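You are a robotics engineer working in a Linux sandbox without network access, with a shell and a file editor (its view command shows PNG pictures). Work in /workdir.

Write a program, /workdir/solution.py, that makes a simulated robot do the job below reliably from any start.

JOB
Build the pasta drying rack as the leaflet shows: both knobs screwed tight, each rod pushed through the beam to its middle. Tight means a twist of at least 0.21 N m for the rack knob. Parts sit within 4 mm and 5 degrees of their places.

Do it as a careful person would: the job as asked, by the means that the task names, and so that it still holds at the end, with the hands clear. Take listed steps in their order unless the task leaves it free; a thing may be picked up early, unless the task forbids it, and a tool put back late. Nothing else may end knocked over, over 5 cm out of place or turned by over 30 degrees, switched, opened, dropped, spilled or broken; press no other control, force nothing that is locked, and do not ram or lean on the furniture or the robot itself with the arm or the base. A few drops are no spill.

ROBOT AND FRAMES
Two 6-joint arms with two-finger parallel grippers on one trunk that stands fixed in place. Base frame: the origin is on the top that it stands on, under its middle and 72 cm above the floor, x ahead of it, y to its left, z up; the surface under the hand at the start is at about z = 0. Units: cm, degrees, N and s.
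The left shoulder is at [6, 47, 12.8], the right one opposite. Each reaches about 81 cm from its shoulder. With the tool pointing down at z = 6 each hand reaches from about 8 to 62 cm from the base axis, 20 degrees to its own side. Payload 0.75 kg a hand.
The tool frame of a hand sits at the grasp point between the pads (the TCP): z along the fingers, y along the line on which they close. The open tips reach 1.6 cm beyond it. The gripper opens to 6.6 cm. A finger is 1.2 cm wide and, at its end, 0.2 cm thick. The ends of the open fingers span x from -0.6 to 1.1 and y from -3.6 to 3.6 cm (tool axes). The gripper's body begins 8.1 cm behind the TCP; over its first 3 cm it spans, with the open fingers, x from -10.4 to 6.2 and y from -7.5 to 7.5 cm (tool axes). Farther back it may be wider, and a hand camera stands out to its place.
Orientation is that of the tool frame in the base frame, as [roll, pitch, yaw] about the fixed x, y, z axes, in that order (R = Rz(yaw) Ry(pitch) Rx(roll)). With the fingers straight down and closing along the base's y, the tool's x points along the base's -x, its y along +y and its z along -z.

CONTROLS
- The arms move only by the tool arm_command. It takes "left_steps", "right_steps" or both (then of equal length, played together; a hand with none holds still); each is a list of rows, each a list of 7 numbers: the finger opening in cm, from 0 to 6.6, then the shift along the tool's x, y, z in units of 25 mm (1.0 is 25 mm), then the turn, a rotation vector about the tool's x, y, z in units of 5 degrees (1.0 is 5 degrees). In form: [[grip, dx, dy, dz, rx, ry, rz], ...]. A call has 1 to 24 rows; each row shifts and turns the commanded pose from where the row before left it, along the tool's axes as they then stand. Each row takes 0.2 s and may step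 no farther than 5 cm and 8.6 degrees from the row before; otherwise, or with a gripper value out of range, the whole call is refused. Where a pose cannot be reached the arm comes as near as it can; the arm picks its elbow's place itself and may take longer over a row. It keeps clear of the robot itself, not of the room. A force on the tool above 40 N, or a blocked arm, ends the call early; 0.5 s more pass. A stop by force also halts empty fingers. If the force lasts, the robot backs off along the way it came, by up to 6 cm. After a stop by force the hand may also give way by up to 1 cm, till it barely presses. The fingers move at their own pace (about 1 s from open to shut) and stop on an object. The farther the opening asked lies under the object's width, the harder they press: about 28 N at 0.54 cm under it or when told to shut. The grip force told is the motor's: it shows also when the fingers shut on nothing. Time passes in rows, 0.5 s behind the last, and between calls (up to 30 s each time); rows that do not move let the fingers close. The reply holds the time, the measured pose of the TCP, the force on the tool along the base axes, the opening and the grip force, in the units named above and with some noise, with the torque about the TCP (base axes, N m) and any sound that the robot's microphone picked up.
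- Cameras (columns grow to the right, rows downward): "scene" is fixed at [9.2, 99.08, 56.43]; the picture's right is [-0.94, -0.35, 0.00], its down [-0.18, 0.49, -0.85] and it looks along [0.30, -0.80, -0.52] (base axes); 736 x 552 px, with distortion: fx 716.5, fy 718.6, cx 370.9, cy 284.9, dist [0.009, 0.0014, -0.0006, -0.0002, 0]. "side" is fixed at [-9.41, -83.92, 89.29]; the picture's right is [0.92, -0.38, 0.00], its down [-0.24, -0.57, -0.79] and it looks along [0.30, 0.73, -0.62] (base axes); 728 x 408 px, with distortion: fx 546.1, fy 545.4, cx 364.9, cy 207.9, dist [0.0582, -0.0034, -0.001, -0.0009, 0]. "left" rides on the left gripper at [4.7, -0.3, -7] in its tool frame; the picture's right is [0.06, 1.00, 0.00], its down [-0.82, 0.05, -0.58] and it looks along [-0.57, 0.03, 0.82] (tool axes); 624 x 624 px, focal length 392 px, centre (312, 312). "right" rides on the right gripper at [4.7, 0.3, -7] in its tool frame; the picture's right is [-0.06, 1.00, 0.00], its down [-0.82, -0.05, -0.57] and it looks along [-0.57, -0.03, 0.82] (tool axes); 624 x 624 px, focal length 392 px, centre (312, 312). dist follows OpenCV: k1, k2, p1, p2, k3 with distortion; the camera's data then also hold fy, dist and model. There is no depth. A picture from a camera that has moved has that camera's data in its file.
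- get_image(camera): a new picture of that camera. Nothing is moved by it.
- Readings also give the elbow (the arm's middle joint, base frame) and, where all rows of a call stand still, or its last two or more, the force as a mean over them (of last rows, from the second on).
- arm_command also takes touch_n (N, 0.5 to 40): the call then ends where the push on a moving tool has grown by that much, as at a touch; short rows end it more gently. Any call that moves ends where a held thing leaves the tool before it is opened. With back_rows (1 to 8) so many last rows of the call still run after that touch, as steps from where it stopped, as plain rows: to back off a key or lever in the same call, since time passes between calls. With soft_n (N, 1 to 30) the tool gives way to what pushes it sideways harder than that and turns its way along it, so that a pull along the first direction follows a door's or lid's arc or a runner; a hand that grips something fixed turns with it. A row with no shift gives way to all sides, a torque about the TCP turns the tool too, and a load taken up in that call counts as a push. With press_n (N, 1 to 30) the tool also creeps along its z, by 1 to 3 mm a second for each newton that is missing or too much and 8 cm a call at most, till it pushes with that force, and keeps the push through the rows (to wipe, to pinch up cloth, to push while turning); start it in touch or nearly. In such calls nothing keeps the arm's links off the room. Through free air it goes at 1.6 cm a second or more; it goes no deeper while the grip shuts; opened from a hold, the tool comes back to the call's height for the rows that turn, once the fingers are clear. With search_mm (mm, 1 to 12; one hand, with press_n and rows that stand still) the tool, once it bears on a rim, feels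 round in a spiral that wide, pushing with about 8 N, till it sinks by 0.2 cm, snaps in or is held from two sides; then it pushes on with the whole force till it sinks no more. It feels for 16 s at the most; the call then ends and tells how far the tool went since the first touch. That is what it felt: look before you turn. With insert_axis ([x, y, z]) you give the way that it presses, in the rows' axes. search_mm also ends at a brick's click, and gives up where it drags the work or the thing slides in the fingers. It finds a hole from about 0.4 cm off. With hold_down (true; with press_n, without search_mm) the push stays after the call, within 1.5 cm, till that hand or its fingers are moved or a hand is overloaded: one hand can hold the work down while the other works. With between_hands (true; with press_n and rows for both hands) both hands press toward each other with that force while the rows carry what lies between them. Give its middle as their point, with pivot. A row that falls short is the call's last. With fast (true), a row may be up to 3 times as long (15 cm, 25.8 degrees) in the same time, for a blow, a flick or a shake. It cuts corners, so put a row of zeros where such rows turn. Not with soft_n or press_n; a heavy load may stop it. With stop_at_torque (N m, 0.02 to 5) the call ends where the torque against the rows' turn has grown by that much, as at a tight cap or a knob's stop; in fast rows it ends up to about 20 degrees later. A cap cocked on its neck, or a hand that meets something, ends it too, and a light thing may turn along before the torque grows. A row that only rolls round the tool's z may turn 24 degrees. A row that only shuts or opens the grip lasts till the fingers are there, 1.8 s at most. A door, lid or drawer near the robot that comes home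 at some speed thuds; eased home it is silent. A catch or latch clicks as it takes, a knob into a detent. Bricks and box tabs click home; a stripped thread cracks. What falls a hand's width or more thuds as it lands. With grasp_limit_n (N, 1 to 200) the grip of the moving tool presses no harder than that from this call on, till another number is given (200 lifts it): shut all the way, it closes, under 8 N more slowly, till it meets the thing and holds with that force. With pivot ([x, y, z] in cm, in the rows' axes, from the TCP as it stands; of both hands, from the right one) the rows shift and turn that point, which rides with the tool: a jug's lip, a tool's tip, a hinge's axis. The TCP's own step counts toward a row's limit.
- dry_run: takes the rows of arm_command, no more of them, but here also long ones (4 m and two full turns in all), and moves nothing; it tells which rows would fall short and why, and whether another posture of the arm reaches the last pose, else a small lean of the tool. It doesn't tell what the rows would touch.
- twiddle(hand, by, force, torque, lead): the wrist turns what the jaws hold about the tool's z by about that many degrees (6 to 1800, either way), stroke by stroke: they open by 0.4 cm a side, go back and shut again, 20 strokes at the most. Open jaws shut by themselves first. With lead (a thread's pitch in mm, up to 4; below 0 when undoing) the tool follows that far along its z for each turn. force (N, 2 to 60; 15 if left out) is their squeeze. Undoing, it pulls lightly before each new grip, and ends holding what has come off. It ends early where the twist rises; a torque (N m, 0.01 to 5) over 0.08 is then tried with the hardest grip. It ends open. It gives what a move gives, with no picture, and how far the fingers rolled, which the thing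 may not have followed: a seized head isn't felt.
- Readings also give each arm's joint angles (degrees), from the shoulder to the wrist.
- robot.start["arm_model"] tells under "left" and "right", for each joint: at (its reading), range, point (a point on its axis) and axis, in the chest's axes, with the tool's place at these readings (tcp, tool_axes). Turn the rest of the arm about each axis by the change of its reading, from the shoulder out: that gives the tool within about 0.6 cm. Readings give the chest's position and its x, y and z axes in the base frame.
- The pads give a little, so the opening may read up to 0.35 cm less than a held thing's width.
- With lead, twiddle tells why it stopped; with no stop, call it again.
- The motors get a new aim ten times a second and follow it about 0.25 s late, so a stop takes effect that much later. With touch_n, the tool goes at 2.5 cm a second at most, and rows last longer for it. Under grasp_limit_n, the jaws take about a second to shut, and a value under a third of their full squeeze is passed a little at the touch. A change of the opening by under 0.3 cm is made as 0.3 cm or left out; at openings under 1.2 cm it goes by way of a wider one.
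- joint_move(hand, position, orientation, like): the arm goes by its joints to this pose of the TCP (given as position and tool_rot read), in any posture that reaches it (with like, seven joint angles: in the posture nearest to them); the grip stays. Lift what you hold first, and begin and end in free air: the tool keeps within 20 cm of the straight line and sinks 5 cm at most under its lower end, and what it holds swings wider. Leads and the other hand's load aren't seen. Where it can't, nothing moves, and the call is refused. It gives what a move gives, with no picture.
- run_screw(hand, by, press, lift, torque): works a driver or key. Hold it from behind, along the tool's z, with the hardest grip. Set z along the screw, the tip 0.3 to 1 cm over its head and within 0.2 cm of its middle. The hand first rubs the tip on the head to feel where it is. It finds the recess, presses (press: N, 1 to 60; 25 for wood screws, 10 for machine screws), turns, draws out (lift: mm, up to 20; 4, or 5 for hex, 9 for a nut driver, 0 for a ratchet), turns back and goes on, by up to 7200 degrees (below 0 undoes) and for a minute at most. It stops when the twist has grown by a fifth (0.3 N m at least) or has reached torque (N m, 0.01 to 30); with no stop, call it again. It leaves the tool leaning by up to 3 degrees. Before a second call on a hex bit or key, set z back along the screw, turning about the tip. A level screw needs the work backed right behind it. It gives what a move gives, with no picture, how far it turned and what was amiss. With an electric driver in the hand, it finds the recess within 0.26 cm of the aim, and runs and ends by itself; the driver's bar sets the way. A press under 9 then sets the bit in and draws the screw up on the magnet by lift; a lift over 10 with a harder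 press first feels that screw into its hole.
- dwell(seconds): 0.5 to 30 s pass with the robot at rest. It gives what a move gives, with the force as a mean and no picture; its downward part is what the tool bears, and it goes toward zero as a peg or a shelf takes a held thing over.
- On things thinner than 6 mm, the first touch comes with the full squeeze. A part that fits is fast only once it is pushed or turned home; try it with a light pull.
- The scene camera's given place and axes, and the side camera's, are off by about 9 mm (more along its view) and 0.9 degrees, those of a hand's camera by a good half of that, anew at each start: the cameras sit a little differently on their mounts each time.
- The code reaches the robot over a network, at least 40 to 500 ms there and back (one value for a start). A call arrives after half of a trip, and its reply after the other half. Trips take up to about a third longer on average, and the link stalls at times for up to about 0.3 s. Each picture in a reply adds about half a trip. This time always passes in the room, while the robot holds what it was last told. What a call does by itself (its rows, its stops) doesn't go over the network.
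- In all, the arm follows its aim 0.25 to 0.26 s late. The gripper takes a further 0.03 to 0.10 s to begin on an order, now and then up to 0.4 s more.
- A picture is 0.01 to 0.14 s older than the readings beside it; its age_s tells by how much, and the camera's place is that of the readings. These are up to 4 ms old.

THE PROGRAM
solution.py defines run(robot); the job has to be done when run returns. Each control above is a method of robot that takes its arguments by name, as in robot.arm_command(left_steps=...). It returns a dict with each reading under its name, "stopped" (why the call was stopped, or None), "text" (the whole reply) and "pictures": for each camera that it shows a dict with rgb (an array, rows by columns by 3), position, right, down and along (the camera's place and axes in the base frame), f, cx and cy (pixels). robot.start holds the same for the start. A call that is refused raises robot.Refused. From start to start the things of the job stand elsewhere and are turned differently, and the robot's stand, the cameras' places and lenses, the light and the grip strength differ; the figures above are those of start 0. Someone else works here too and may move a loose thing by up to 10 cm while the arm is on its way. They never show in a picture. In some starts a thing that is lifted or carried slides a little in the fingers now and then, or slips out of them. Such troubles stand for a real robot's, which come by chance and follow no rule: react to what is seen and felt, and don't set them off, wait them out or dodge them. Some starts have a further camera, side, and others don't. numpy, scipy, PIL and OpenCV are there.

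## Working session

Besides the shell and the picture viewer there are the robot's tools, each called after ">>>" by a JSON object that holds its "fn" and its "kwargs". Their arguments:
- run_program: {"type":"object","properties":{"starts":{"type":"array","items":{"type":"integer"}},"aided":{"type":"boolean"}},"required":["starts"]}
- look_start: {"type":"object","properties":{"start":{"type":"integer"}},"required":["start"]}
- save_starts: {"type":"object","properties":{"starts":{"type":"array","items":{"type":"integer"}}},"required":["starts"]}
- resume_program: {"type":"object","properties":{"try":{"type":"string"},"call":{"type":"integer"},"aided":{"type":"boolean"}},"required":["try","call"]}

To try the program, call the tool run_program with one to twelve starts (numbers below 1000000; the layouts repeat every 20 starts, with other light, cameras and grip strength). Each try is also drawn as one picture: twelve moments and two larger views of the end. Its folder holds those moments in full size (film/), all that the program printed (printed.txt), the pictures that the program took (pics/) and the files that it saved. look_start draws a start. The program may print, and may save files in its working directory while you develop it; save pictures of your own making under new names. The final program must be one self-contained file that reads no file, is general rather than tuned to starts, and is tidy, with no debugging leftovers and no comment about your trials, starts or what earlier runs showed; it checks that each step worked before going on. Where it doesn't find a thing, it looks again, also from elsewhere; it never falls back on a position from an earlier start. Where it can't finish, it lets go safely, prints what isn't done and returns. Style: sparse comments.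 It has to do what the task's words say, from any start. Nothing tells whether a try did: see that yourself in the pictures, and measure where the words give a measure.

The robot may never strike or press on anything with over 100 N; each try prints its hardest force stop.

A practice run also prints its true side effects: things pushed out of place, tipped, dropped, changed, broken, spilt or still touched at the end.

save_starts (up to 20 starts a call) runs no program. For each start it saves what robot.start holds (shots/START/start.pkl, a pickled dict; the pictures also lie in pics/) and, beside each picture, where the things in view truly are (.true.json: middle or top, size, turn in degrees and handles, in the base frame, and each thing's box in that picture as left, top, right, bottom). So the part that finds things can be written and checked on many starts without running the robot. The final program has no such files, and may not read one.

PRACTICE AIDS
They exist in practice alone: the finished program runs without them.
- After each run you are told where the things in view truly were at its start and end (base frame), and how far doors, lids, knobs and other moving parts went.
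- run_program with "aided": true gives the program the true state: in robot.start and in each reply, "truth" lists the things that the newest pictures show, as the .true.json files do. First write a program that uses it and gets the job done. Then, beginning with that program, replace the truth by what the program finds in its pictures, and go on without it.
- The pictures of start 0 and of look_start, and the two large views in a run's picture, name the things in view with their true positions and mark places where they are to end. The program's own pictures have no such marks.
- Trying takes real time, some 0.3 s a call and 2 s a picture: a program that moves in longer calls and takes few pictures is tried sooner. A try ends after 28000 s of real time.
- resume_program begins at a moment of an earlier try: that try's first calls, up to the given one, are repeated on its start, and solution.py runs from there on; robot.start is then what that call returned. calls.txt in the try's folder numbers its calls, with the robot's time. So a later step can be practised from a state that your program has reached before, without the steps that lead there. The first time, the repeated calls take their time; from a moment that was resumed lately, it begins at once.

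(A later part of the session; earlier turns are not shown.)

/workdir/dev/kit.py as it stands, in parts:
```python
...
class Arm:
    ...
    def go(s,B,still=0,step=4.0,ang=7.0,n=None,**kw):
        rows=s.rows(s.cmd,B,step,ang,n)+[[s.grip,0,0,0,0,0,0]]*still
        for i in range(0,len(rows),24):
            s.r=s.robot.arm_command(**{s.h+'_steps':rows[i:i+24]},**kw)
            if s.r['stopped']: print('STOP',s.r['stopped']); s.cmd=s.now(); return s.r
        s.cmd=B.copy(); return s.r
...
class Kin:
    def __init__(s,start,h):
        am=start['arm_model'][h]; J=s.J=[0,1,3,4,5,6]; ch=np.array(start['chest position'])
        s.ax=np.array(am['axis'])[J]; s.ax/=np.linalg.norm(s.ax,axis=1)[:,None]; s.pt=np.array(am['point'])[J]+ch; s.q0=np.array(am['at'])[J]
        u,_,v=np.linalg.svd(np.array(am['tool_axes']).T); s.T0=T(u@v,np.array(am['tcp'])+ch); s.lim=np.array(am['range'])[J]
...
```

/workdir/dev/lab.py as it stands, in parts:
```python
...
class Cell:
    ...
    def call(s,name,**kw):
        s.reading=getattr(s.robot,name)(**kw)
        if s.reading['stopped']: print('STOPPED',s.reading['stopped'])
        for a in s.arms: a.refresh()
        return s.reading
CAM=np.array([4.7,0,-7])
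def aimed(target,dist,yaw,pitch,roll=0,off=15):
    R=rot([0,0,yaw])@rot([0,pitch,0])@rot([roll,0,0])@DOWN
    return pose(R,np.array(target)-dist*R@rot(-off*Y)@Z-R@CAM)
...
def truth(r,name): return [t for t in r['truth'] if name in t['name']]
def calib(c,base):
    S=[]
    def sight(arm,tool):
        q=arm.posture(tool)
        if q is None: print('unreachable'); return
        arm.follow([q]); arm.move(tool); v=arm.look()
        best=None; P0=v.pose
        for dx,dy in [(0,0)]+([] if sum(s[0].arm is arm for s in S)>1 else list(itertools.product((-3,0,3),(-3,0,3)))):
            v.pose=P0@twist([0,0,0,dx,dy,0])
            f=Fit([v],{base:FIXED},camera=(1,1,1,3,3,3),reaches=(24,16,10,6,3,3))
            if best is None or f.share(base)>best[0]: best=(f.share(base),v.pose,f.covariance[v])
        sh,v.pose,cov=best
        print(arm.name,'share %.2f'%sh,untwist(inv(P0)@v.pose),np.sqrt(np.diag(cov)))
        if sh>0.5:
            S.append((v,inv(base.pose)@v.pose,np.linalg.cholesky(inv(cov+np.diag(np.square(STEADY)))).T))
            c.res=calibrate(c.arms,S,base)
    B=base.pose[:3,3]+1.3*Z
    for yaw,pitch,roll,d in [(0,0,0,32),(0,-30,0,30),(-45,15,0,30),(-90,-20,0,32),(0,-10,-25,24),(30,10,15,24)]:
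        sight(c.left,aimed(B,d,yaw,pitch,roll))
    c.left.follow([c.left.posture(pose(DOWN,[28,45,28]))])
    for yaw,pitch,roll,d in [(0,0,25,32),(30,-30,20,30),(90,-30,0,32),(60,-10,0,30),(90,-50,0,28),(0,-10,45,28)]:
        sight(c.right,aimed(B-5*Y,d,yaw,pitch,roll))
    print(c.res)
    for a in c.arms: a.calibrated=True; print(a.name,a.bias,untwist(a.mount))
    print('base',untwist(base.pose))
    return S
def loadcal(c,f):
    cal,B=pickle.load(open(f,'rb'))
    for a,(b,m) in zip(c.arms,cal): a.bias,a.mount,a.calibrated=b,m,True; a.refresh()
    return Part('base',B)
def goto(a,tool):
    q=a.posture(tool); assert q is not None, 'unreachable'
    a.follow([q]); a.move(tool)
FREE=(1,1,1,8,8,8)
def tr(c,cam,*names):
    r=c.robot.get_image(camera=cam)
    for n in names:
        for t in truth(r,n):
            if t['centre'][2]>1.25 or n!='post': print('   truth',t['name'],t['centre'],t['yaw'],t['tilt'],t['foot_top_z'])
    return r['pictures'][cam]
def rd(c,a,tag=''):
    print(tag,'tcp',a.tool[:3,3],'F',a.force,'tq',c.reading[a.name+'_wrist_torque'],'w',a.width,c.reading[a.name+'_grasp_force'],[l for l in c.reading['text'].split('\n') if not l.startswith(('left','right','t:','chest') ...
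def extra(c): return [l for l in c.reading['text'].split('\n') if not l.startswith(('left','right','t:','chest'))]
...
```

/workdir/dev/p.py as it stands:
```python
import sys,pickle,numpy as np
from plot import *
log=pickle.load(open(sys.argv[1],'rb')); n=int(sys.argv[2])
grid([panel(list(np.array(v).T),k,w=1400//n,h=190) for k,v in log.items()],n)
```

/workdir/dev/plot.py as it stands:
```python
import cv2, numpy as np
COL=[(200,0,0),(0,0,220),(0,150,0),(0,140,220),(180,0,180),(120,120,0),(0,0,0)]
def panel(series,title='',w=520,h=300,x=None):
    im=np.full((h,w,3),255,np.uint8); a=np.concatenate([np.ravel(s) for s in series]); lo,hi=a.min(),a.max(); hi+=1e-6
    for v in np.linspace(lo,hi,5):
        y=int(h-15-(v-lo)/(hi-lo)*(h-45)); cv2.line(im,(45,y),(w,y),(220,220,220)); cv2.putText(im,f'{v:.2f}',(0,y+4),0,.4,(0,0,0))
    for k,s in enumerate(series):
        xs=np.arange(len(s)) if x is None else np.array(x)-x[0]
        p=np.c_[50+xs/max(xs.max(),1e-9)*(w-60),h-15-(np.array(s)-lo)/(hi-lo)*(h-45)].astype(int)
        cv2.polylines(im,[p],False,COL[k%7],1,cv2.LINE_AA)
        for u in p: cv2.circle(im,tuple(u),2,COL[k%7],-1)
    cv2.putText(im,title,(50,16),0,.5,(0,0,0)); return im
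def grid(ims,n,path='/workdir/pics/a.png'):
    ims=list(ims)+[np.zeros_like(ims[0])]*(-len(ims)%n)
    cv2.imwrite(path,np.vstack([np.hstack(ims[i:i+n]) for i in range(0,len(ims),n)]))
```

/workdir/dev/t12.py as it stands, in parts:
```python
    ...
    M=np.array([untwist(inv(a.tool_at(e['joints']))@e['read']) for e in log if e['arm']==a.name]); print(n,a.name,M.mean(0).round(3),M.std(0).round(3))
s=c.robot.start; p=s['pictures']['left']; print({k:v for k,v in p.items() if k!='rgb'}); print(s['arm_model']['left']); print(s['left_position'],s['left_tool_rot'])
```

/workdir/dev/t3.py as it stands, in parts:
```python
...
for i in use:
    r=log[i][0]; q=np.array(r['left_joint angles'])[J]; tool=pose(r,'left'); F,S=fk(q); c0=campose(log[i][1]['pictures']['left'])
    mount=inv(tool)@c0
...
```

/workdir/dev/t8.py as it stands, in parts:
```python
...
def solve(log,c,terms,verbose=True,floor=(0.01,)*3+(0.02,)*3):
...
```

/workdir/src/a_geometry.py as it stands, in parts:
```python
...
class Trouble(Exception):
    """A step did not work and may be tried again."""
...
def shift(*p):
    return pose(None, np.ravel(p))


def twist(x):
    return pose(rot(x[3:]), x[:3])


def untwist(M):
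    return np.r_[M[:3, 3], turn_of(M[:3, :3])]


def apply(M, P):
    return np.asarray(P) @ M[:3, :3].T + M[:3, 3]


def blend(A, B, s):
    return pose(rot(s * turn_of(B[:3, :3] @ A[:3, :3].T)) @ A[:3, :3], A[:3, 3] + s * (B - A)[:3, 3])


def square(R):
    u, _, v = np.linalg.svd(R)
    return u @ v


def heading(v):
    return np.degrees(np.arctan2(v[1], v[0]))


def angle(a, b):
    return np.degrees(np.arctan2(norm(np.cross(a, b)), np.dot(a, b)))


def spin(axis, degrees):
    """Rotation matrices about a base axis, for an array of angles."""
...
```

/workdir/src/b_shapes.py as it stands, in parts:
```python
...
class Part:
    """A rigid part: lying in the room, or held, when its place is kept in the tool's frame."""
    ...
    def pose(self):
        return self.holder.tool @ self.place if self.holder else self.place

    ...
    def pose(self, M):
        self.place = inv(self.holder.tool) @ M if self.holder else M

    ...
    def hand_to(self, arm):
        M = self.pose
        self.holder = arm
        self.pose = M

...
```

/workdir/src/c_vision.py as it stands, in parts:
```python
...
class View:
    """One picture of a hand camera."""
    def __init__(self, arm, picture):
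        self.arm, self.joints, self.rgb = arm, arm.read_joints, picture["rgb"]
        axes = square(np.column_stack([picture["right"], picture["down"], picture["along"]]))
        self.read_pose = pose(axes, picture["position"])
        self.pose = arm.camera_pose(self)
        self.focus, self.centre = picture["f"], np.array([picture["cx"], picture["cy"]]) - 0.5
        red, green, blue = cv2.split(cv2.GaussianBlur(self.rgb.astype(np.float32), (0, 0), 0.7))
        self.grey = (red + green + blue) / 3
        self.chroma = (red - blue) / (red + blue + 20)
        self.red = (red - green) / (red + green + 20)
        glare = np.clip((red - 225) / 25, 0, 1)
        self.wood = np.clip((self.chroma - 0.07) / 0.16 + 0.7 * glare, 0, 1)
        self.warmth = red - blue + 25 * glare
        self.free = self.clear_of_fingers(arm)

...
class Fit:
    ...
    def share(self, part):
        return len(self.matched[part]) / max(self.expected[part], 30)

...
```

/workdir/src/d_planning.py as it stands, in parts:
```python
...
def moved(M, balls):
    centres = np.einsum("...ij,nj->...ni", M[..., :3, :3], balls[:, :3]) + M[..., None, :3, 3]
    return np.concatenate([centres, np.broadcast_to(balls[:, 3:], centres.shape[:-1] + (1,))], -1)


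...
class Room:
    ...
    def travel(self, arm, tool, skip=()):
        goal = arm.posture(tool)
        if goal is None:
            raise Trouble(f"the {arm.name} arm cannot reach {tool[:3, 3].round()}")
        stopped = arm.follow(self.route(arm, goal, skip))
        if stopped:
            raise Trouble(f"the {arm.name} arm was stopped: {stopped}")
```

```bash
cd /workdir; cp -r src /tmp/src_old; cat > src/d_arm.py <<'EOF'


# Arms

class Arm:
    """One arm. Its poses are true ones: the readings corrected by the joints' biases, found by calibration."""

    def __init__(self, cell, name):
        self.cell, self.name = cell, name
        start = cell.reading
        model, picture = start["arm_model"][name], start["pictures"][name]
        self.used = [0, 1, 3, 4, 5, 6]
        shoulder, elbow, wrist = np.array(model["point"])[[1, 3, 5]]
        self.shoulder = shoulder + start["chest position"]
        self.lengths = norm([elbow - shoulder, wrist - elbow, model["tcp"] - wrist], axis=1)
        self.signs = np.array([model["axis"][0][2], 1, 1] * 2).round()
        self.signs[5] = self.signs[0]
        self.limits = np.array(model["range"])[self.used]
        upper = rot(-Z * self.signs[0] * model["at"][0]) @ (elbow - shoulder)
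        self.crook = np.degrees(np.arctan2(upper[0], upper[2])) - model["at"][1]
        self.bias, self.offset, self.calibrated = np.zeros(6), np.zeros(3), False
        self.refresh()
        self.grip, self.command = min(6.6, self.width), self.tool
        axes = square(np.column_stack([picture["right"], picture["down"], picture["along"]]))
        self.mount = self.given_mount = inv(self.tool) @ pose(axes, picture["position"])
        # A joint comes to rest off its aim by its sag, less its frictional play along the way it moved.
        self.lag = np.c_[[0, 0.6, 0.4, 0, 0.1, 0], [0.2, 0.7, 0.45, 0.25, 0.2, 0.25]]
        self.lag_doubt = np.tile(np.diag([0.5, 0.15]) ** 2, (6, 1, 1))

    def refresh(self):
        """Takes in the readings; joint angles and tool pose together are finer than either."""
        read = {key: self.cell.reading[f"{self.name}_{key}"]
                for key in ("joint angles", "tool_rot", "position", "width", "force", "grasp_force")}
        q = np.array(read["joint angles"])[self.used] * self.signs
        told = pose(Rotation.from_euler("xyz", read["tool_rot"], degrees=True).as_matrix(), read["position"])
        misses = np.array([untwist(M) for M in inv(told) @ self.tool_at(q + np.eye(7, 6, -1) * 0.1, 0)]) * np.repeat([4, 1], 3)
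        slopes = (misses[1:] - misses[0]) / 0.1
        self.read_joints = q - np.linalg.solve(slopes @ slopes.T + np.eye(6), slopes @ misses[0])
        self.joints = self.read_joints + self.bias
        self.tool = self.tool_at(self.joints)
        self.width, self.force, self.squeeze = read["width"], np.array(read["force"]), read["grasp_force"]

    def links(self, q, offset=None):
        """Elbow, wrist and tool pose, for one posture or an array of them."""
        q = np.moveaxis(np.asarray(q, float), -1, 0)
        plane = spin(2, q[0])
        elbow = self.shoulder + (self.offset if offset is None else offset)
        elbow = elbow + self.lengths[0] * (plane @ spin(1, q[1] + self.crook))[..., 2]
        fore = plane @ spin(1, q[1] + q[2])
        wrist = elbow + self.lengths[1] * fore[..., 2]
        tool = np.zeros(wrist.shape[:-1] + (4, 4))
        tool[..., :3, :3] = fore @ spin(2, q[3]) @ spin(1, q[4]) @ spin(2, q[5])
        tool[..., :3, 3] = wrist + self.lengths[2] * tool[..., :3, 2]
        tool[..., 3, 3] = 1
        return elbow, wrist, tool

    def tool_at(self, q, offset=None):
        return self.links(q, offset)[2]

    def posture(self, tool, slack=0):
        """The joint angles for a tool pose, elbow up and wrist bent; None where it is out of reach."""
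        upper, fore, hand = self.lengths
        wrist = tool[:3, 3] - hand * tool[:3, 2] - self.shoulder - self.offset
        far = norm(wrist)
        if not 12 < far < upper + fore - 0.02:
            return None
        lean = angle(Z, wrist) - np.degrees(np.arccos((upper ** 2 + far ** 2 - fore ** 2) / (2 * upper * far)))
        bend = 180 - np.degrees(np.arccos((upper ** 2 + fore ** 2 - far ** 2) / (2 * upper * fore)))
        R = (spin(2, heading(wrist)) @ spin(1, lean + bend)).T @ tool[:3, :3]
        q = np.array([heading(wrist), lean - self.crook, bend + self.crook,
                      heading(R[:, 2]), angle(Z, R[:, 2]), heading([-R[2, 0], R[2, 1]])])
        return q if self.slack(q) > slack else None

    def slack(self, q):
        """Degrees to spare before a joint limit, or a straight wrist or elbow."""
        q = q - self.bias
        return min(np.min(q - self.limits[:, 0]) - 3, np.min(self.limits[:, 1] - q) - 3, q[..., 4].min() - 14,
                   q[..., 2].min() - self.crook - 12)

    def look(self):
        return View(self, self.cell.picture(self.name))

    def send(self, rows, **options):
        for first in range(0, len(rows), 24):
            steps = np.round(rows[first:first + 24], 5)
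            stopped = self.cell.call("arm_command", **{self.name + "_steps": steps.tolist()}, **options)["stopped"]
            for row in steps:
                self.command = self.command @ twist(row[1:] * np.repeat([2.5, 5], 3))
            if stopped or "press_n" in options:
                self.command = self.tool_at(self.read_joints, 0)
                return stopped
        return None

    def drive(self, path, free=True, **options):
        """Through these postures, one a row, with the joints' sag and play allowed for."""
        before = self.joints
        way = np.tanh(np.diff([before, *path], axis=0) * len(path) / 0.04)
        aims = path - self.bias - self.lag[:, 0] + way * self.lag[:, 1]
        rows, last = [], self.command
        for goal in self.tool_at(aims, 0):
            x = untwist(inv(last) @ goal)
            count = int(max(norm(x[:3]) / 4.9, norm(x[3:]) / 8.5)) + 1
            for after in [blend(last, goal, (k + 1) / count) for k in range(count)]:
                rows.append([self.grip, *untwist(inv(last) @ after) / np.repeat([2.5, 5], 3)])
                last = after
        stopped = self.send(rows, **options)
        self.lag_doubt += np.diag(np.square([0.02, 0.01] + np.array([0.02, 0.003]) * np.abs(self.joints - before).max()))
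        if free and not stopped:
            went = self.joints - ([before] * 5 + list(path))[-6]
            self.learn_lag(self.read_joints - aims[-1], np.where(np.abs(went) > 0.05, np.sign(went), way[-1].round()))
        return stopped

    def learn_lag(self, offsets, ways):
        for j in np.flatnonzero(ways):
            slope, doubt = np.array([1, -ways[j]]), self.lag_doubt[j]
            gain = doubt @ slope / (slope @ doubt @ slope + 0.05 ** 2)
            self.lag[j] += gain * np.clip(offsets[j] - slope @ self.lag[j], -1.5, 1.5)
            doubt -= np.outer(gain, slope @ doubt)
        self.lag[:, 1] = np.clip(self.lag[:, 1], 0.05, 1.5)

    def line(self, goal, speed):
        x = untwist(inv(self.tool) @ goal)
        count = int(max(norm(x[:3]) / speed, norm(x[3:]) / (3 * speed))) + 1
        return [blend(self.tool, goal, (k + 1) / count) for k in range(count)]

    def trace(self, tools, **options):
        path = [self.posture(tool, -7) for tool in tools]
        if any(q is None for q in path) or np.abs(np.diff([self.joints] + path, axis=0)).max() > 60:
            raise Trouble(f"the {self.name} arm cannot reach {tools[-1][:3, 3].round()}")
        return self.drive(np.array(path), **options)

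    def move(self, goal, speed=1.5, **options):
        """Straight to a pose, by at most speed cm a row."""
        return self.trace(self.line(goal, speed), **options)

    def follow(self, path):
        """Along straight lines in joint space."""
        postures = []
        for a, b in zip([self.joints] + path, path):
            ends = self.tool_at(np.linspace(a, b, 9))
            count = int(max(np.abs(b - a).max() / 6, norm(np.diff(ends[:, :3, 3], axis=0), axis=1).sum() / 3)) + 2
            s = np.arange(1, count + 1) / count
            postures += list(a + np.outer(s - 0.1 * np.sin(2 * np.pi * s), b - a))
        return self.drive(np.array(postures))

    def settle(self, goal, point=(0, 0, 0), within=0.08, tries=6):
        """Nudges the hand till a point of the tool's frame is where it would be at the goal."""
        for _ in range(tries):
            if norm(apply(goal, point) - apply(self.tool, point)) < within and norm(untwist(inv(goal) @ self.tool)[3:]) < 0.5:
                return True
            self.move(goal, 0.5)
        return False

    def jaws(self, opening, **options):
        self.grip = opening
        self.send([[opening, 0, 0, 0, 0, 0, 0]], **options)
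        self.lag_doubt[:, 0, 0] += 0.1 ** 2


def calibrate(arms, sightings, base):
    """Joint biases, camera mounts and the base's place, from where the cameras stood relative to the base."""
    start = base.pose
    spreads = np.r_[20, 20, 40, ([1, 0.6, 0.6, 3, 3, 4] + [0.5, 0.5, 0.8, 0.6, 0.6, 0.6] + [0.1] * 3) * len(arms)]

    def unpack(x):
        return dict(zip(arms, x[3:].reshape(-1, 15))), start @ twist([x[0], x[1], 0, 0, 0, x[2]])

    def residuals(x):
        own, place = unpack(x)
        out = [x / spreads]
        for view, seen, whiten in sightings:
            a = own[view.arm]
            camera = view.arm.tool_at(view.joints + a[:6], a[12:]) @ view.arm.given_mount @ twist(a[6:12])
            out.append(whiten @ untwist(inv(place @ seen) @ camera))
        return np.concatenate(out)

    x = np.concatenate([np.zeros(3)] + [np.r_[arm.bias, untwist(inv(arm.given_mount) @ arm.mount), arm.offset] for arm in arms])
    for _ in range(6):
        r = residuals(x)
        misses = norm(r[len(x):].reshape(-1, 6), axis=1)
        weight = np.r_[np.ones(len(x)), np.repeat(1 / np.hypot(1, misses / 4), 6)]
        slopes = np.array([residuals(x + step) - r for step in np.eye(len(x)) * 1e-3]).T / 1e-3
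        x -= np.linalg.lstsq(slopes * weight[:, None], r * weight)[0]
    own, base.pose = unpack(x)
    for arm, a in own.items():
        arm.bias, arm.mount, arm.offset = a[:6], arm.given_mount @ twist(a[6:12]), a[12:]
        arm.refresh()
    return misses
EOF
python3 - <<'EOF'
s=open('/workdir/src/c_vision.py').read()
s=s.replace('''        axes = square(np.column_stack([picture["right"], picture["down"], picture["along"]]))
        self.read_pose = pose(axes, picture["position"])
        self.pose = arm.camera_pose(self)
''','''        self.pose = arm.tool @ arm.mount
''')
open('/workdir/src/c_vision.py','w').write(s)
s=open('/workdir/dev/lab.py').read()
s=s.replace("        return s.reading\n","        return s.reading\n    def picture(s,name):\n        s.shot=s.robot.get_image(camera=name); return s.shot['pictures'][name]\n")
s=s.replace("arm.follow([q]); arm.move(tool); v=arm.look()","arm.follow([q]); c.call('dwell',seconds=0.5); v=arm.look()")
s=s.replace("print(arm.name,'share %.2f'%sh,untwist(inv(P0)@v.pose),np.sqrt(np.diag(cov)))","print(arm.name,'share %.2f'%sh,untwist(inv(P0)@v.pose))")
s=s.replace("print(a.name,a.bias,untwist(a.mount))","print(a.name,a.bias,untwist(inv(a.given_mount)@a.mount),a.offset)")
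s=s.replace("for a,(b,m) in zip(c.arms,cal): a.bias,a.mount,a.calibrated=b,m,True; a.refresh()","for a,(b,m,o) in zip(c.arms,cal): a.bias,a.mount,a.offset,a.calibrated=b,m,o,True; a.refresh()")
open('/workdir/dev/lab.py','w').write(s)
EOF
cat > solution.py <<'EOF'
import sys; sys.path.insert(0,'/workdir/dev')
from lab import *
def run(robot):
    c=Cell(robot); t=truth(robot.start,'rack base')[0]; L,R=c.arms
    base=Part('base',pose(rot(Z*((t['yaw']+180)%180-90)),t['centre']))
    R.follow([R.posture(pose(DOWN,[28,-20,22]))])
    calib(c,base)
    pickle.dump(([(a.bias,a.mount,a.offset) for a in c.arms],base.pose),open('cal.pkl','wb'))
    goto(R,pose(DOWN,[26,-24,20])); L.jaws(0); log={}; rng=np.random.default_rng(0)
    for name,G,tip,d in (('post',pose(rot(Z*-83)@rot(-50*Y)@rot(Z*180)@DOWN,[36,10,12]),[-4.7,0,5.2],-Z),('rod',pose(rot(-25*Y)@DOWN,[17,28,24]),[-13.6,0,6.3],X),('beam',pose(DOWN,[33,26,29]),[0,14,1],-Z)):
        goto(L,G); e=[];f=[]
        for k in range(5):
            H=shift(rng.normal(size=3)*.4)@G
            for i in range(4): L.move(H,.5); e.append(apply(L.tool,tip)-apply(H,tip))
            for i in range(3): H=shift(d*.3)@H; L.move(H,.15); f.append(apply(L.tool,tip)-apply(H,tip))
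        log[name+' settle x4']=e; log[name+' advance x3']=f; print(L.lag.T)
    pickle.dump(log,open('log.pkl','wb'))
EOF
```

```text
(no output)
```

>>> {"fn": "run_program", "kwargs": {"starts": [0], "aided": true}}

```text
start 0: the program ran to its end; ended at 194 s after 146 calls; force stops 0; side effects: none; picture: runs/016_start0/film.png
truly, at the start (base frame, cm): drying rack base middle [34.4, 22.9, 1.3], turned -83.0 degrees; drilled beam middle [48.3, 23.4, 1.4], turned -91.0 degrees; rack post middle [39.4, 53.5, 1.1], turned -108.0 degrees; rack post middle [35.2, 44.5, 1.1], turned -93.0 degrees; drying rod middle [36.2, -1.1, 1.7], turned -94.0 degrees; drying rod middle [35.2, -5.0, 1.7], turned -94.0 degrees; drying rod middle [35.4, -9.1, 1.7], turned -94.0 degrees; drying rod middle [35.5, -13.1, 1.7], turned -94.0 degrees; drying rod middle [34.5, -17.0, 1.7], turned -94.0 degrees; drying rod middle [34.4, -21.0, 1.7], turned -94.0 degrees; drying rod middle [33.5, -25.0, 1.7], turned -94.0 degrees; rack knob middle [17.8, 19.3, 1.2], turned 52.0 degrees; rack knob middle [14.2, 33.3, 1.2], turned 30.0 degrees; rod rest middle [35.0, -13.1, 1.0], turned -94.0 degrees; press barrel middle [32.0, -34.5, 4.8], turned -90.0 degrees; bronze pasta die middle [23.5, -34.0, 0.8], turned 0.0 degrees
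truly, at the end (base frame, cm): drying rack base middle [34.4, 22.9, 1.3], turned -83.0 degrees; drilled beam middle [48.3, 23.4, 1.4], turned -91.0 degrees; rack post middle [39.4, 53.5, 1.1], turned -108.0 degrees; rack post middle [35.2, 44.5, 1.1], turned -93.0 degrees; drying rod middle [36.2, -1.1, 1.7], turned -94.0 degrees; drying rod middle [35.2, -5.0, 1.7], turned -94.0 degrees; drying rod middle [35.4, -9.1, 1.7], turned -94.0 degrees; drying rod middle [35.5, -13.1, 1.7], turned -94.0 degrees; drying rod middle [34.5, -17.0, 1.7], turned -94.0 degrees; drying rod middle [34.4, -21.0, 1.7], turned -94.0 degrees; drying rod middle [33.5, -25.0, 1.7], turned -94.0 degrees; rack knob middle [17.8, 19.3, 1.2], turned 52.0 degrees; rack knob middle [14.2, 33.3, 1.2], turned 30.0 degrees; press barrel middle [32.0, -34.5, 4.8], turned -90.0 degrees; bronze pasta die middle [23.5, -34.0, 0.8], turned 0.0 degrees; rod rest middle [35.0, -13.1, 1.0], turned -94.0 degrees
left share 1.00 [ 0.06 -0.19 -0.84 -2.52  0.21 -2.06]
left share 1.00 [ 0.54 -0.11 -0.2  -0.03 -1.08 -0.67]
left share 1.00 [-0.09  0.42  0.18 -0.11  0.4   0.16]
left share 1.00 [-0.04 -0.04 -0.14 -0.    0.04  0.04]
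left share 1.00 [-0.04 -0.05  0.05  0.04 -0.01  0.15]
left share 1.00 [ 0.16 -0.28 -0.12 -0.78 -0.12 -0.28]
unreachable
right share 0.93 [-0.79  0.02  0.84 -0.95  1.15 -2.17]
right share 0.91 [-0.06  0.26  0.34  0.3  -0.81 -0.9 ]
unreachable
right share 0.81 [-0.1  -0.06 -0.13 -0.06 -0.08 -0.27]
right share 0.83 [ 0.11  0.01 -0.05 -0.02 -0.03  0.09]
[0.74 0.9  0.76 1.18 1.12 1.55 0.8  1.93 1.11 0.64]
left [-0.34 -0.05  0.04  1.41 -2.42 -2.22] [ 0.49  0.34 -0.72  0.1   0.1  -0.07] [-0.   -0.04 -0.01]
right [ 0.21  0.36 -0.35 -1.61 -1.02 -0.99] [-0.78 -0.15  0.13  0.49 -0.17 -0.03] [ 0.    0.04 -0.01]
base [35.28 22.97  1.3   0.    0.    7.31]
[[ 0.07  0.42 -0.27  0.83  0.11 -0.56]
 [ 0.13  0.62  0.31  0.08  0.08  0.13]]
[[-0.65  0.03  0.41  0.72  0.32 -0.5 ]
 [ 0.19  0.22  0.26  0.07  0.17  0.2 ]]
[[-0.11  0.46 -0.12  0.33  0.07 -0.06]
 [ 0.09  0.46  0.33  0.05  0.09  0.05]]
```

```bash
cd /workdir; python3 dev/p.py runs/016_start0/log.pkl 2
```

```text
(no output)
```

View /workdir/pics/a.png

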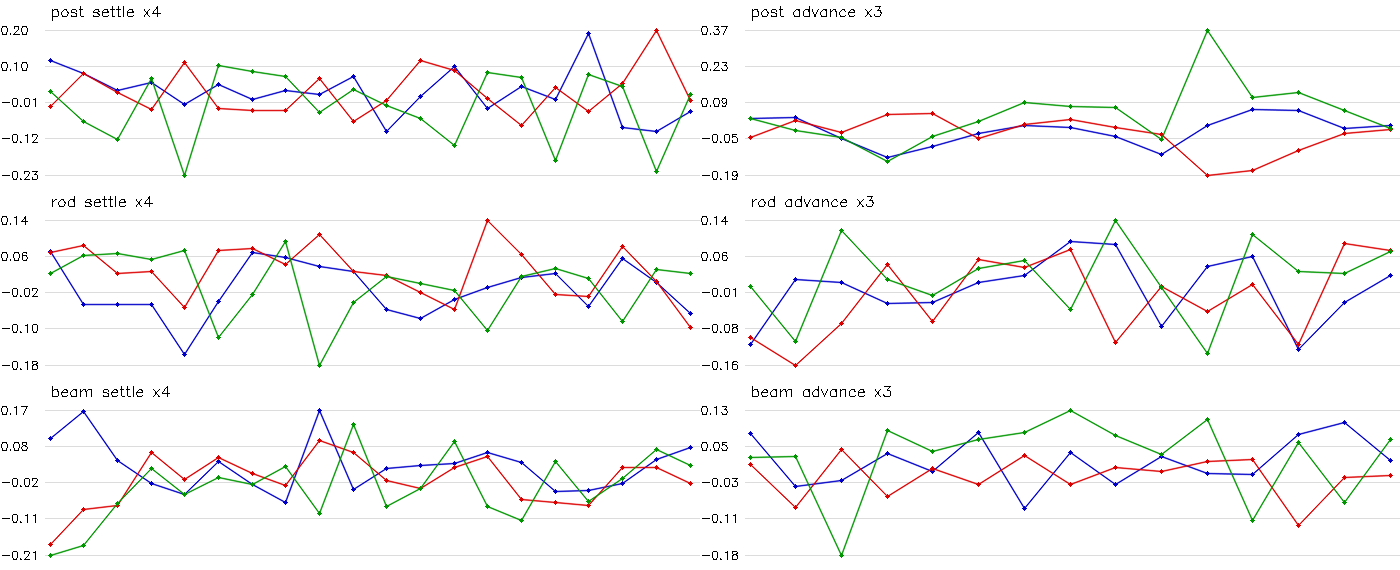

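```bash
cd /workdir; python3 - <<'EOF'
s=open('/workdir/src/d_arm.py').read()
s=s.replace("        for goal in self.tool_at(aims, 0):\n","""        centre = path[-1] - self.bias - self.lag[:, 0]
        a = aims[-1].copy(); a[1] = centre[1] - way[-1, 1] * 0.1
        tail = {0: [], 1: [aims[-1], a], 2: [aims[-1], a, centre], 3: [aims[-1]] * 3}[self.cell.variant]
        for goal in self.tool_at(list(aims) + tail, 0):
""")
open('/workdir/src/d_arm.py','w').write(s)
EOF
cat > solution.py <<'EOF'
import sys; sys.path.insert(0,'/workdir/dev')
from lab import *
def run(robot):
    c=Cell(robot); L,R=c.arms; c.variant=0
    goto(R,pose(DOWN,[26,-24,20])); L.jaws(0); log={}; rng=np.random.default_rng(0)
    for name,G,tip,d in (('post',pose(rot(Z*-83)@rot(-50*Y)@rot(Z*180)@DOWN,[36,10,12]),[-4.7,0,5.2],-Z),('rod',pose(rot(-25*Y)@DOWN,[17,28,24]),[-13.6,0,6.3],X)):
      goto(L,G)
      for c.variant in (0,1,2,3):
        e=[];f=[]
        for k in range(5):
            H=shift(rng.normal(size=3)*.4)@G
            for i in range(4): L.move(H,.5); e.append(apply(L.tool,tip)-apply(H,tip))
            for i in range(3): H=shift(d*.3)@H; L.move(H,.15); f.append(apply(L.tool,tip)-apply(H,tip))
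        print(name,c.variant,'settle rms mm',10*np.sqrt(np.mean(np.square(e).reshape(5,4,3).sum(2),0)),'advance',10*np.sqrt(np.mean(np.square(f),0)),L.lag[:,1])
EOF
```

```text
(no output)
```

>>> {"fn": "run_program", "kwargs": {"starts": [0]}}

```text
start 0: the program ran to its end; ended at 442 s after 288 calls; force stops 0; side effects: none; picture: runs/017_start0/film.png
truly, at the start (base frame, cm): drying rack base middle [34.4, 22.9, 1.3], turned -83.0 degrees; drilled beam middle [48.3, 23.4, 1.4], turned -91.0 degrees; rack post middle [39.4, 53.5, 1.1], turned -108.0 degrees; rack post middle [35.2, 44.5, 1.1], turned -93.0 degrees; drying rod middle [36.2, -1.1, 1.7], turned -94.0 degrees; drying rod middle [35.2, -5.0, 1.7], turned -94.0 degrees; drying rod middle [35.4, -9.1, 1.7], turned -94.0 degrees; drying rod middle [35.5, -13.1, 1.7], turned -94.0 degrees; drying rod middle [34.5, -17.0, 1.7], turned -94.0 degrees; drying rod middle [34.4, -21.0, 1.7], turned -94.0 degrees; drying rod middle [33.5, -25.0, 1.7], turned -94.0 degrees; rack knob middle [17.8, 19.3, 1.2], turned 52.0 degrees; rack knob middle [14.2, 33.3, 1.2], turned 30.0 degrees; rod rest middle [35.0, -13.1, 1.0], turned -94.0 degrees; press barrel middle [32.0, -34.5, 4.8], turned -90.0 degrees; bronze pasta die middle [23.5, -34.0, 0.8], turned 0.0 degrees
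truly, at the end (base frame, cm): drying rack base middle [34.4, 22.9, 1.3], turned -83.0 degrees; drilled beam middle [48.3, 23.4, 1.4], turned -91.0 degrees; rack post middle [39.4, 53.5, 1.1], turned -108.0 degrees; rack post middle [35.2, 44.5, 1.1], turned -93.0 degrees; drying rod middle [36.2, -1.1, 1.7], turned -94.0 degrees; drying rod middle [35.2, -5.0, 1.7], turned -94.0 degrees; drying rod middle [35.4, -9.1, 1.7], turned -94.0 degrees; drying rod middle [35.5, -13.1, 1.7], turned -94.0 degrees; drying rod middle [34.5, -17.0, 1.7], turned -94.0 degrees; drying rod middle [34.4, -21.0, 1.7], turned -94.0 degrees; drying rod middle [33.5, -25.0, 1.7], turned -94.0 degrees; rack knob middle [17.8, 19.3, 1.2], turned 52.0 degrees; rack knob middle [14.2, 33.3, 1.2], turned 30.0 degrees; press barrel middle [32.0, -34.5, 4.8], turned -90.0 degrees; bronze pasta die middle [23.5, -34.0, 0.8], turned 0.0 degrees; rod rest middle [35.0, -13.1, 1.0], turned -94.0 degrees
post 0 settle rms mm [1.33 0.82 1.2  1.24] advance [0.65 0.56 0.9 ] [0.05 0.62 0.3  0.16 0.15 0.06]
post 1 settle rms mm [1.96 1.49 1.37 1.21] advance [0.6  0.54 1.22] [0.09 0.61 0.21 0.05 0.06 0.05]
post 2 settle rms mm [2.02 1.14 1.13 1.1 ] advance [0.88 0.55 1.  ] [0.14 0.66 0.31 0.08 0.12 0.05]
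post 3 settle rms mm [2.09 1.47 1.09 0.81] advance [0.6  0.94 1.33] [0.09 0.64 0.32 0.19 0.1  0.21]
rod 0 settle rms mm [1.26 1.3  1.45 1.46] advance [0.67 0.68 0.76] [0.14 0.22 0.23 0.05 0.14 0.07]
rod 1 settle rms mm [1.36 0.97 1.   0.82] advance [0.67 0.62 0.62] [0.06 0.26 0.33 0.07 0.11 0.05]
rod 2 settle rms mm [1.57 1.57 1.1  1.09] advance [0.38 0.97 0.47] [0.1  0.28 0.25 0.05 0.05 0.06]
rod 3 settle rms mm [1.32 1.06 0.96 0.82] advance [0.54 0.96 0.67] [0.18 0.28 0.23 0.19 0.15 0.24]
```

```bash
cd /workdir; python3 - <<'EOF'
s=open('/workdir/src/d_arm.py').read()
i=s.index("        centre = path[-1]"); j=s.index("            x = untwist(inv(last) @ goal)")
s=s[:i]+"        for goal in self.tool_at(aims, 0):\n"+s[j:]
s=s.replace("            self.move(goal, 0.5)\n","            self.trace(self.line(goal, 0.5), rest=2)\n")
s=s.replace("def drive(self, path, free=True, **options):","def drive(self, path, free=True, rest=0, **options):")
s=s.replace("stopped = self.send(rows, **options)\n        self.lag_doubt","stopped = self.send(rows + [[self.grip] + [0] * 6] * rest, **options)\n        self.lag_doubt")
open('/workdir/src/d_arm.py','w').write(s)
EOF
cat > solution.py <<'EOF'
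import sys; sys.path.insert(0,'/workdir/dev')
from lab import *
def run(robot):
    c=Cell(robot); base=loadcal(c,'/workdir/runs/016_start0/cal.pkl'); L,R=c.arms; room=c.room
    room.parts=[base]
    room.travel(R,aimed([36,9,3],28,50,-50))
    post=Part('post',pose(rot(Z*-18)@rot(Y*90),[40.3,53.5,1.1])@shift(0,0,-1.95)); room.parts.append(post)
    L.jaws(5); room.travel(L,aimed(post.pose[:3,3],26,-18,0)); v=L.look()
    f=Fit([v],{post:(.02,1,1,5,.1,.1)},[base],reaches=(20,12,8,5,3,3))
    G=post.pose@shift(0,0,-4)@pose(rot(-90*Y)@rot(40*Y)@rot(180*Z)@DOWN); G[2,3]=2.1
    room.travel(L,shift(0,0,5)@G); L.move(G,1.0); L.settle(G,within=.15)
    L.jaws(0); post.hand_to(L)
    def refit():
        v=L.look(); f=Fit([v],{post:FREE},[],FIXED); print('fit %.2f'%f.share(post),apply(post.place,-11*Z),post.place[:3,2])
    refit(); L.move(shift(0,0,8)@L.tool)
    def seat(): return base.pose@pose(rot(-90*Z),[0,-14,1.3])
    def at(M): return seat()@M@shift(0,0,11)@inv(post.place)
    def foot(): return apply(inv(seat())@post.pose,-11*Z)
    room.travel(L,shift(-9,0,3)@at(np.eye(4))); refit()
    v=R.look(); Fit([v],{base:FIXED},[post],camera=(.3,)*3+(.5,)*3); cam=v.pose
    def track():
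        v=R.look(); v.pose=cam; B=base.pose; f=Fit([v],{base:(.5,.5,1e-4,1e-4,1e-4,2)},[post],FIXED); d=untwist(inv(B)@base.pose)
        if norm(d)>.05: print('  base moved',d[[0,1,5]],'%.2f'%f.share(base))
    rng=np.random.default_rng(0)
    L.move(at(shift(0,0,3)))
    for k in range(18):
        off=rng.uniform(-.17,.17,2)
        G=at(shift(*off,.4)); L.move(G,.5); L.settle(G,apply(post.place,-11*Z),within=.1,tries=2)
        L.move(at(shift(*off,.15)),.15); a=foot()
        L.move(at(shift(*off,-.2)),.1,free=False); b=foot(); F=L.force[2]
        L.move(at(shift(*off,-.5)),.1,free=False); d=foot()
        print(k,a,b,d,'F %.1f %.1f'%(F,L.force[2]),'IN' if d[2]<-.25 else '')
        L.move(at(shift(*d[:2],1)),.3,free=False); track()
    L.move(at(shift(0,0,3))); L.move(at(shift(0,-9,3))); refit(); L.move(at(shift(0,0,3)))
    for k in range(8):
        off=rng.uniform(-.17,.17,2); s=np.array([1,1,0]); corner=s*1.1
        def tilted(t,slide,z): return at(shift(corner+s*slide+[*off,z])@pose(rot(np.cross(Z,s)*t))@shift(-corner))
        L.move(tilted(11,-.35,.5),.7); L.move(tilted(11,-.35,.3))
        L.move(tilted(11,-.35,-.45),.15,free=False); a=apply(inv(seat())@post.pose,corner-11*Z)-corner
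        L.move(tilted(11,.15,-.55),.1,free=False); b=apply(inv(seat())@post.pose,corner-11*Z)-corner
        L.trace([tilted(11*(1-u),.15,-.55-.25*u) for u in np.linspace(0,1,10)[1:]],free=False); d=foot(); F=L.force
        L.move(at(shift(*d[:2],-1.2)),.15,free=False); e=foot()
        print('corner',off,a,b,d,F,e,'IN' if e[2]<-.7 else '')
        L.move(at(shift(*e[:2],1.5)),.3,free=False); track()
    L.move(at(shift(0,0,3))); L.move(at(shift(0,-9,3))); refit()
EOF
```

```text
(no output)
```

>>> {"fn": "run_program", "kwargs": {"starts": [0]}}

```text
start 0: the program ran to its end; ended at 330 s after 225 calls; force stops 0; side effects: dr post0 is still touched; picture: runs/018_start0/film.png
truly, at the start (base frame, cm): drying rack base middle [34.4, 22.9, 1.3], turned -83.0 degrees; drilled beam middle [48.3, 23.4, 1.4], turned -91.0 degrees; rack post middle [39.4, 53.5, 1.1], turned -108.0 degrees; rack post middle [35.2, 44.5, 1.1], turned -93.0 degrees; drying rod middle [36.2, -1.1, 1.7], turned -94.0 degrees; drying rod middle [35.2, -5.0, 1.7], turned -94.0 degrees; drying rod middle [35.4, -9.1, 1.7], turned -94.0 degrees; drying rod middle [35.5, -13.1, 1.7], turned -94.0 degrees; drying rod middle [34.5, -17.0, 1.7], turned -94.0 degrees; drying rod middle [34.4, -21.0, 1.7], turned -94.0 degrees; drying rod middle [33.5, -25.0, 1.7], turned -94.0 degrees; rack knob middle [17.8, 19.3, 1.2], turned 52.0 degrees; rack knob middle [14.2, 33.3, 1.2], turned 30.0 degrees; rod rest middle [35.0, -13.1, 1.0], turned -94.0 degrees; press barrel middle [32.0, -34.5, 4.8], turned -90.0 degrees; bronze pasta die middle [23.5, -34.0, 0.8], turned 0.0 degrees
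truly, at the end (base frame, cm): drying rack base middle [35.9, 23.9, 1.3], turned -73.0 degrees; drilled beam middle [48.3, 23.4, 1.4], turned -91.0 degrees; rack post middle [31.4, 7.8, 19.0], turned -162.0 degrees; rack post middle [35.2, 44.5, 1.1], turned -93.0 degrees; drying rod middle [36.2, -1.1, 1.7], turned -94.0 degrees; drying rod middle [35.2, -5.0, 1.7], turned -94.0 degrees; drying rod middle [35.4, -9.1, 1.7], turned -94.0 degrees; drying rod middle [35.5, -13.1, 1.7], turned -94.0 degrees; drying rod middle [34.5, -17.0, 1.7], turned -94.0 degrees; drying rod middle [34.4, -21.0, 1.7], turned -94.0 degrees; drying rod middle [33.5, -25.0, 1.7], turned -94.0 degrees; rack knob middle [17.8, 19.3, 1.2], turned 52.0 degrees; rack knob middle [14.2, 33.3, 1.2], turned 30.0 degrees; rod rest middle [35.0, -13.1, 1.0], turned -94.0 degrees; press barrel middle [32.0, -34.5, 4.8], turned -90.0 degrees; bronze pasta die middle [23.5, -34.0, 0.8], turned 0.0 degrees
 [ 0.01  0.11 -0.06] [ 0.05  0.12 -0.06] F 3.9 6.5 
  base moved [-0.03 -0.05  0.02] 0.52
4 [-0.02  0.07  0.07] [-0.02  0.18 -0.09] [ 0.02  0.19 -0.09] F 3.3 5.0 
5 [ 0.13 -0.17  0.29] [ 0.22 -0.19  0.15] [ 0.34 -0.15  0.14] F 3.5 7.3 
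6 [ 0.07 -0.16  0.16] [ 0.21 -0.11  0.17] [ 0.36 -0.04  0.14] F 3.8 6.4 
7 [ 0.04 -0.18  0.16] [ 0.14 -0.15  0.16] [ 0.33 -0.07  0.16] F 5.8 7.5 
8 [0.13 0.16 0.35] [0.21 0.1  0.07] [0.22 0.14 0.02] F 2.2 6.0 
  base moved [-0.01 -0.02  0.05] 0.47
9 [ 0.02 -0.05  0.25] [ 0.08 -0.    0.15] [ 0.05  0.27 -0.07] F 5.1 3.3 
10 [-0.17 -0.04  0.35] [-0.08 -0.03  0.15] [-0.1   0.15  0.01] F 3.5 3.9 
11 [ 0.05 -0.07  0.14] [0.21 0.01 0.16] [0.22 0.18 0.04] F 4.6 7.9 
12 [ 0.18 -0.04  0.46] [0.22 0.01 0.16] [0.24 0.16 0.03] F 3.0 7.2 
13 [0.09 0.2  0.2 ] [ 0.11  0.28 -0.1 ] [ 0.24  0.31 -0.1 ] F 1.9 6.8 
14 [0.1  0.15 0.03] [ 0.11  0.25 -0.04] [ 0.12  0.33 -0.26] F 4.4 4.7 IN
  base moved [-0.03  0.01 -0.14] 0.47
15 [0.06 0.   0.22] [0.12 0.02 0.16] [ 0.08  0.28 -0.22] F 3.2 4.5 
  base moved [-0.05  0.02 -0.18] 0.46
16 [-0.21  0.14  0.03] [-0.12  0.21 -0.04] [ 0.02  0.27 -0.17] F 3.7 4.3 
  base moved [-0.04  0.01 -0.13] 0.49
17 [ 0.01 -0.17  0.16] [ 0.11 -0.13  0.16] [ 0.25 -0.07  0.16] F 6.6 10.4 
fit 0.94 [-4.99 -0.02  4.95] [ 0.82  0.   -0.57]
corner [-0.    0.13] [-0.29 -0.11 -0.11] [ 0.29  0.19 -0.15] [ 0.28  0.42 -0.47] [ 3.9 -3.7 -2.6] [ 0.43  0.45 -0.65] 
  base moved [0.59 1.06 2.37] 0.50
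corner [ 0.15 -0.05] [-0.27 -0.34 -0.39] [-0.09  0.14 -0.6 ] [ 0.21  0.42 -0.42] [ 3.9 -4.1 -2.8] [ 0.18  0.43 -0.75] IN
  base moved [-0.18 -0.9   0.88] 0.48
corner [ 0.02 -0.06] [-0.14 -0.25  0.08] [ 0.56 -0.01  0.05] [0.48 0.19 0.15] [ 1.8 -1.7  4.1] [1.1  0.43 0.15] 
corner [ 0.03 -0.06] [-0.26 -0.15 -0.31] [ 0.2   0.03 -0.4 ] [ 0.21  0.39 -0.67] [ 5.4 -4.  -2. ] [ 0.38  0.44 -0.7 ] 
  base moved [0.62 1.06 2.77] 0.53
corner [-0.04  0.13] [-0.44 -0.03 -0.57] [-0.01  0.39 -0.53] [ 0.18  0.45 -0.51] [ 4.9 -4.1 -2.3] [ 0.17  0.55 -0.61] 
  base moved [-0.11 -1.05  1.22] 0.47
corner [-0.09  0.04] [-0.41 -0.2   0.06] [0.32 0.19 0.05] [0.4  0.33 0.11] [ 2.7 -0.6  2.3] [0.99 0.36 0.11] 
corner [-0.14  0.11] [-0.53 -0.24 -0.29] [-0.31  0.33 -0.55] [-0.13  0.48 -0.44] [ 5.1 -3.7 -2. ] [-0.12  0.55 -0.93] IN
  base moved [ 0.03 -0.01  0.11] 0.47
corner [ 0.1  -0.09] [-0.25 -0.25 -0.32] [ 0.23  0.06 -0.45] [ 0.28  0.51 -0.32] [ 5.7 -4.4 -0.8] [ 0.48  0.6  -0.69] 
  base moved [0.9  0.81 3.63] 0.47
fit 0.87 [-5.08 -0.02  4.87] [ 0.82  0.   -0.57]
```

```bash
cd /workdir; cat runs/018_start0/printed.txt | head -26 | cut -c1-170
```

```text
fit 0.81 [-4.69  0.04  5.41] [ 0.77 -0.01 -0.64]
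fit 0.94 [-4.67  0.01  5.38] [ 0.77 -0.   -0.64]
0 [ 0.02 -0.03  0.15] [-0.02  0.04 -0.12] [ 0.12  0.05 -0.16] F 2.1 4.9 
  base moved [-0.09 -0.13 -0.01] 0.76
1 [-0.21 -0.19  0.19] [-0.12 -0.16  0.12] [-0.13  0.1  -0.09] F 4.7 4.3 
  base moved [-0.05 -0.09  0.04] 0.56
2 [0.12 0.16 0.38] [0.13 0.19 0.09] [0.14 0.25 0.02] F 2.6 5.9 
  base moved [-0.04 -0.06  0.01] 0.54
3 [-0.1   0.09 -0.04] [ 0.01  0.11 -0.06] [ 0.05  0.12 -0.06] F 3.9 6.5 
  base moved [-0.03 -0.05  0.02] 0.52
4 [-0.02  0.07  0.07] [-0.02  0.18 -0.09] [ 0.02  0.19 -0.09] F 3.3 5.0 
5 [ 0.13 -0.17  0.29] [ 0.22 -0.19  0.15] [ 0.34 -0.15  0.14] F 3.5 7.3 
6 [ 0.07 -0.16  0.16] [ 0.21 -0.11  0.17] [ 0.36 -0.04  0.14] F 3.8 6.4 
7 [ 0.04 -0.18  0.16] [ 0.14 -0.15  0.16] [ 0.33 -0.07  0.16] F 5.8 7.5 
8 [0.13 0.16 0.35] [0.21 0.1  0.07] [0.22 0.14 0.02] F 2.2 6.0 
  base moved [-0.01 -0.02  0.05] 0.47
9 [ 0.02 -0.05  0.25] [ 0.08 -0.    0.15] [ 0.05  0.27 -0.07] F 5.1 3.3 
10 [-0.17 -0.04  0.35] [-0.08 -0.03  0.15] [-0.1   0.15  0.01] F 3.5 3.9 
11 [ 0.05 -0.07  0.14] [0.21 0.01 0.16] [0.22 0.18 0.04] F 4.6 7.9 
12 [ 0.18 -0.04  0.46] [0.22 0.01 0.16] [0.24 0.16 0.03] F 3.0 7.2 
13 [0.09 0.2  0.2 ] [ 0.11  0.28 -0.1 ] [ 0.24  0.31 -0.1 ] F 1.9 6.8 
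14 [0.1  0.15 0.03] [ 0.11  0.25 -0.04] [ 0.12  0.33 -0.26] F 4.4 4.7 IN
  base moved [-0.03  0.01 -0.14] 0.47
15 [0.06 0.   0.22] [0.12 0.02 0.16] [ 0.08  0.28 -0.22] F 3.2 4.5 
  base moved [-0.05  0.02 -0.18] 0.46
16 [-0.21  0.14  0.03] [-0.12  0.21 -0.04] [ 0.02  0.27 -0.17] F 3.7 4.3 
```

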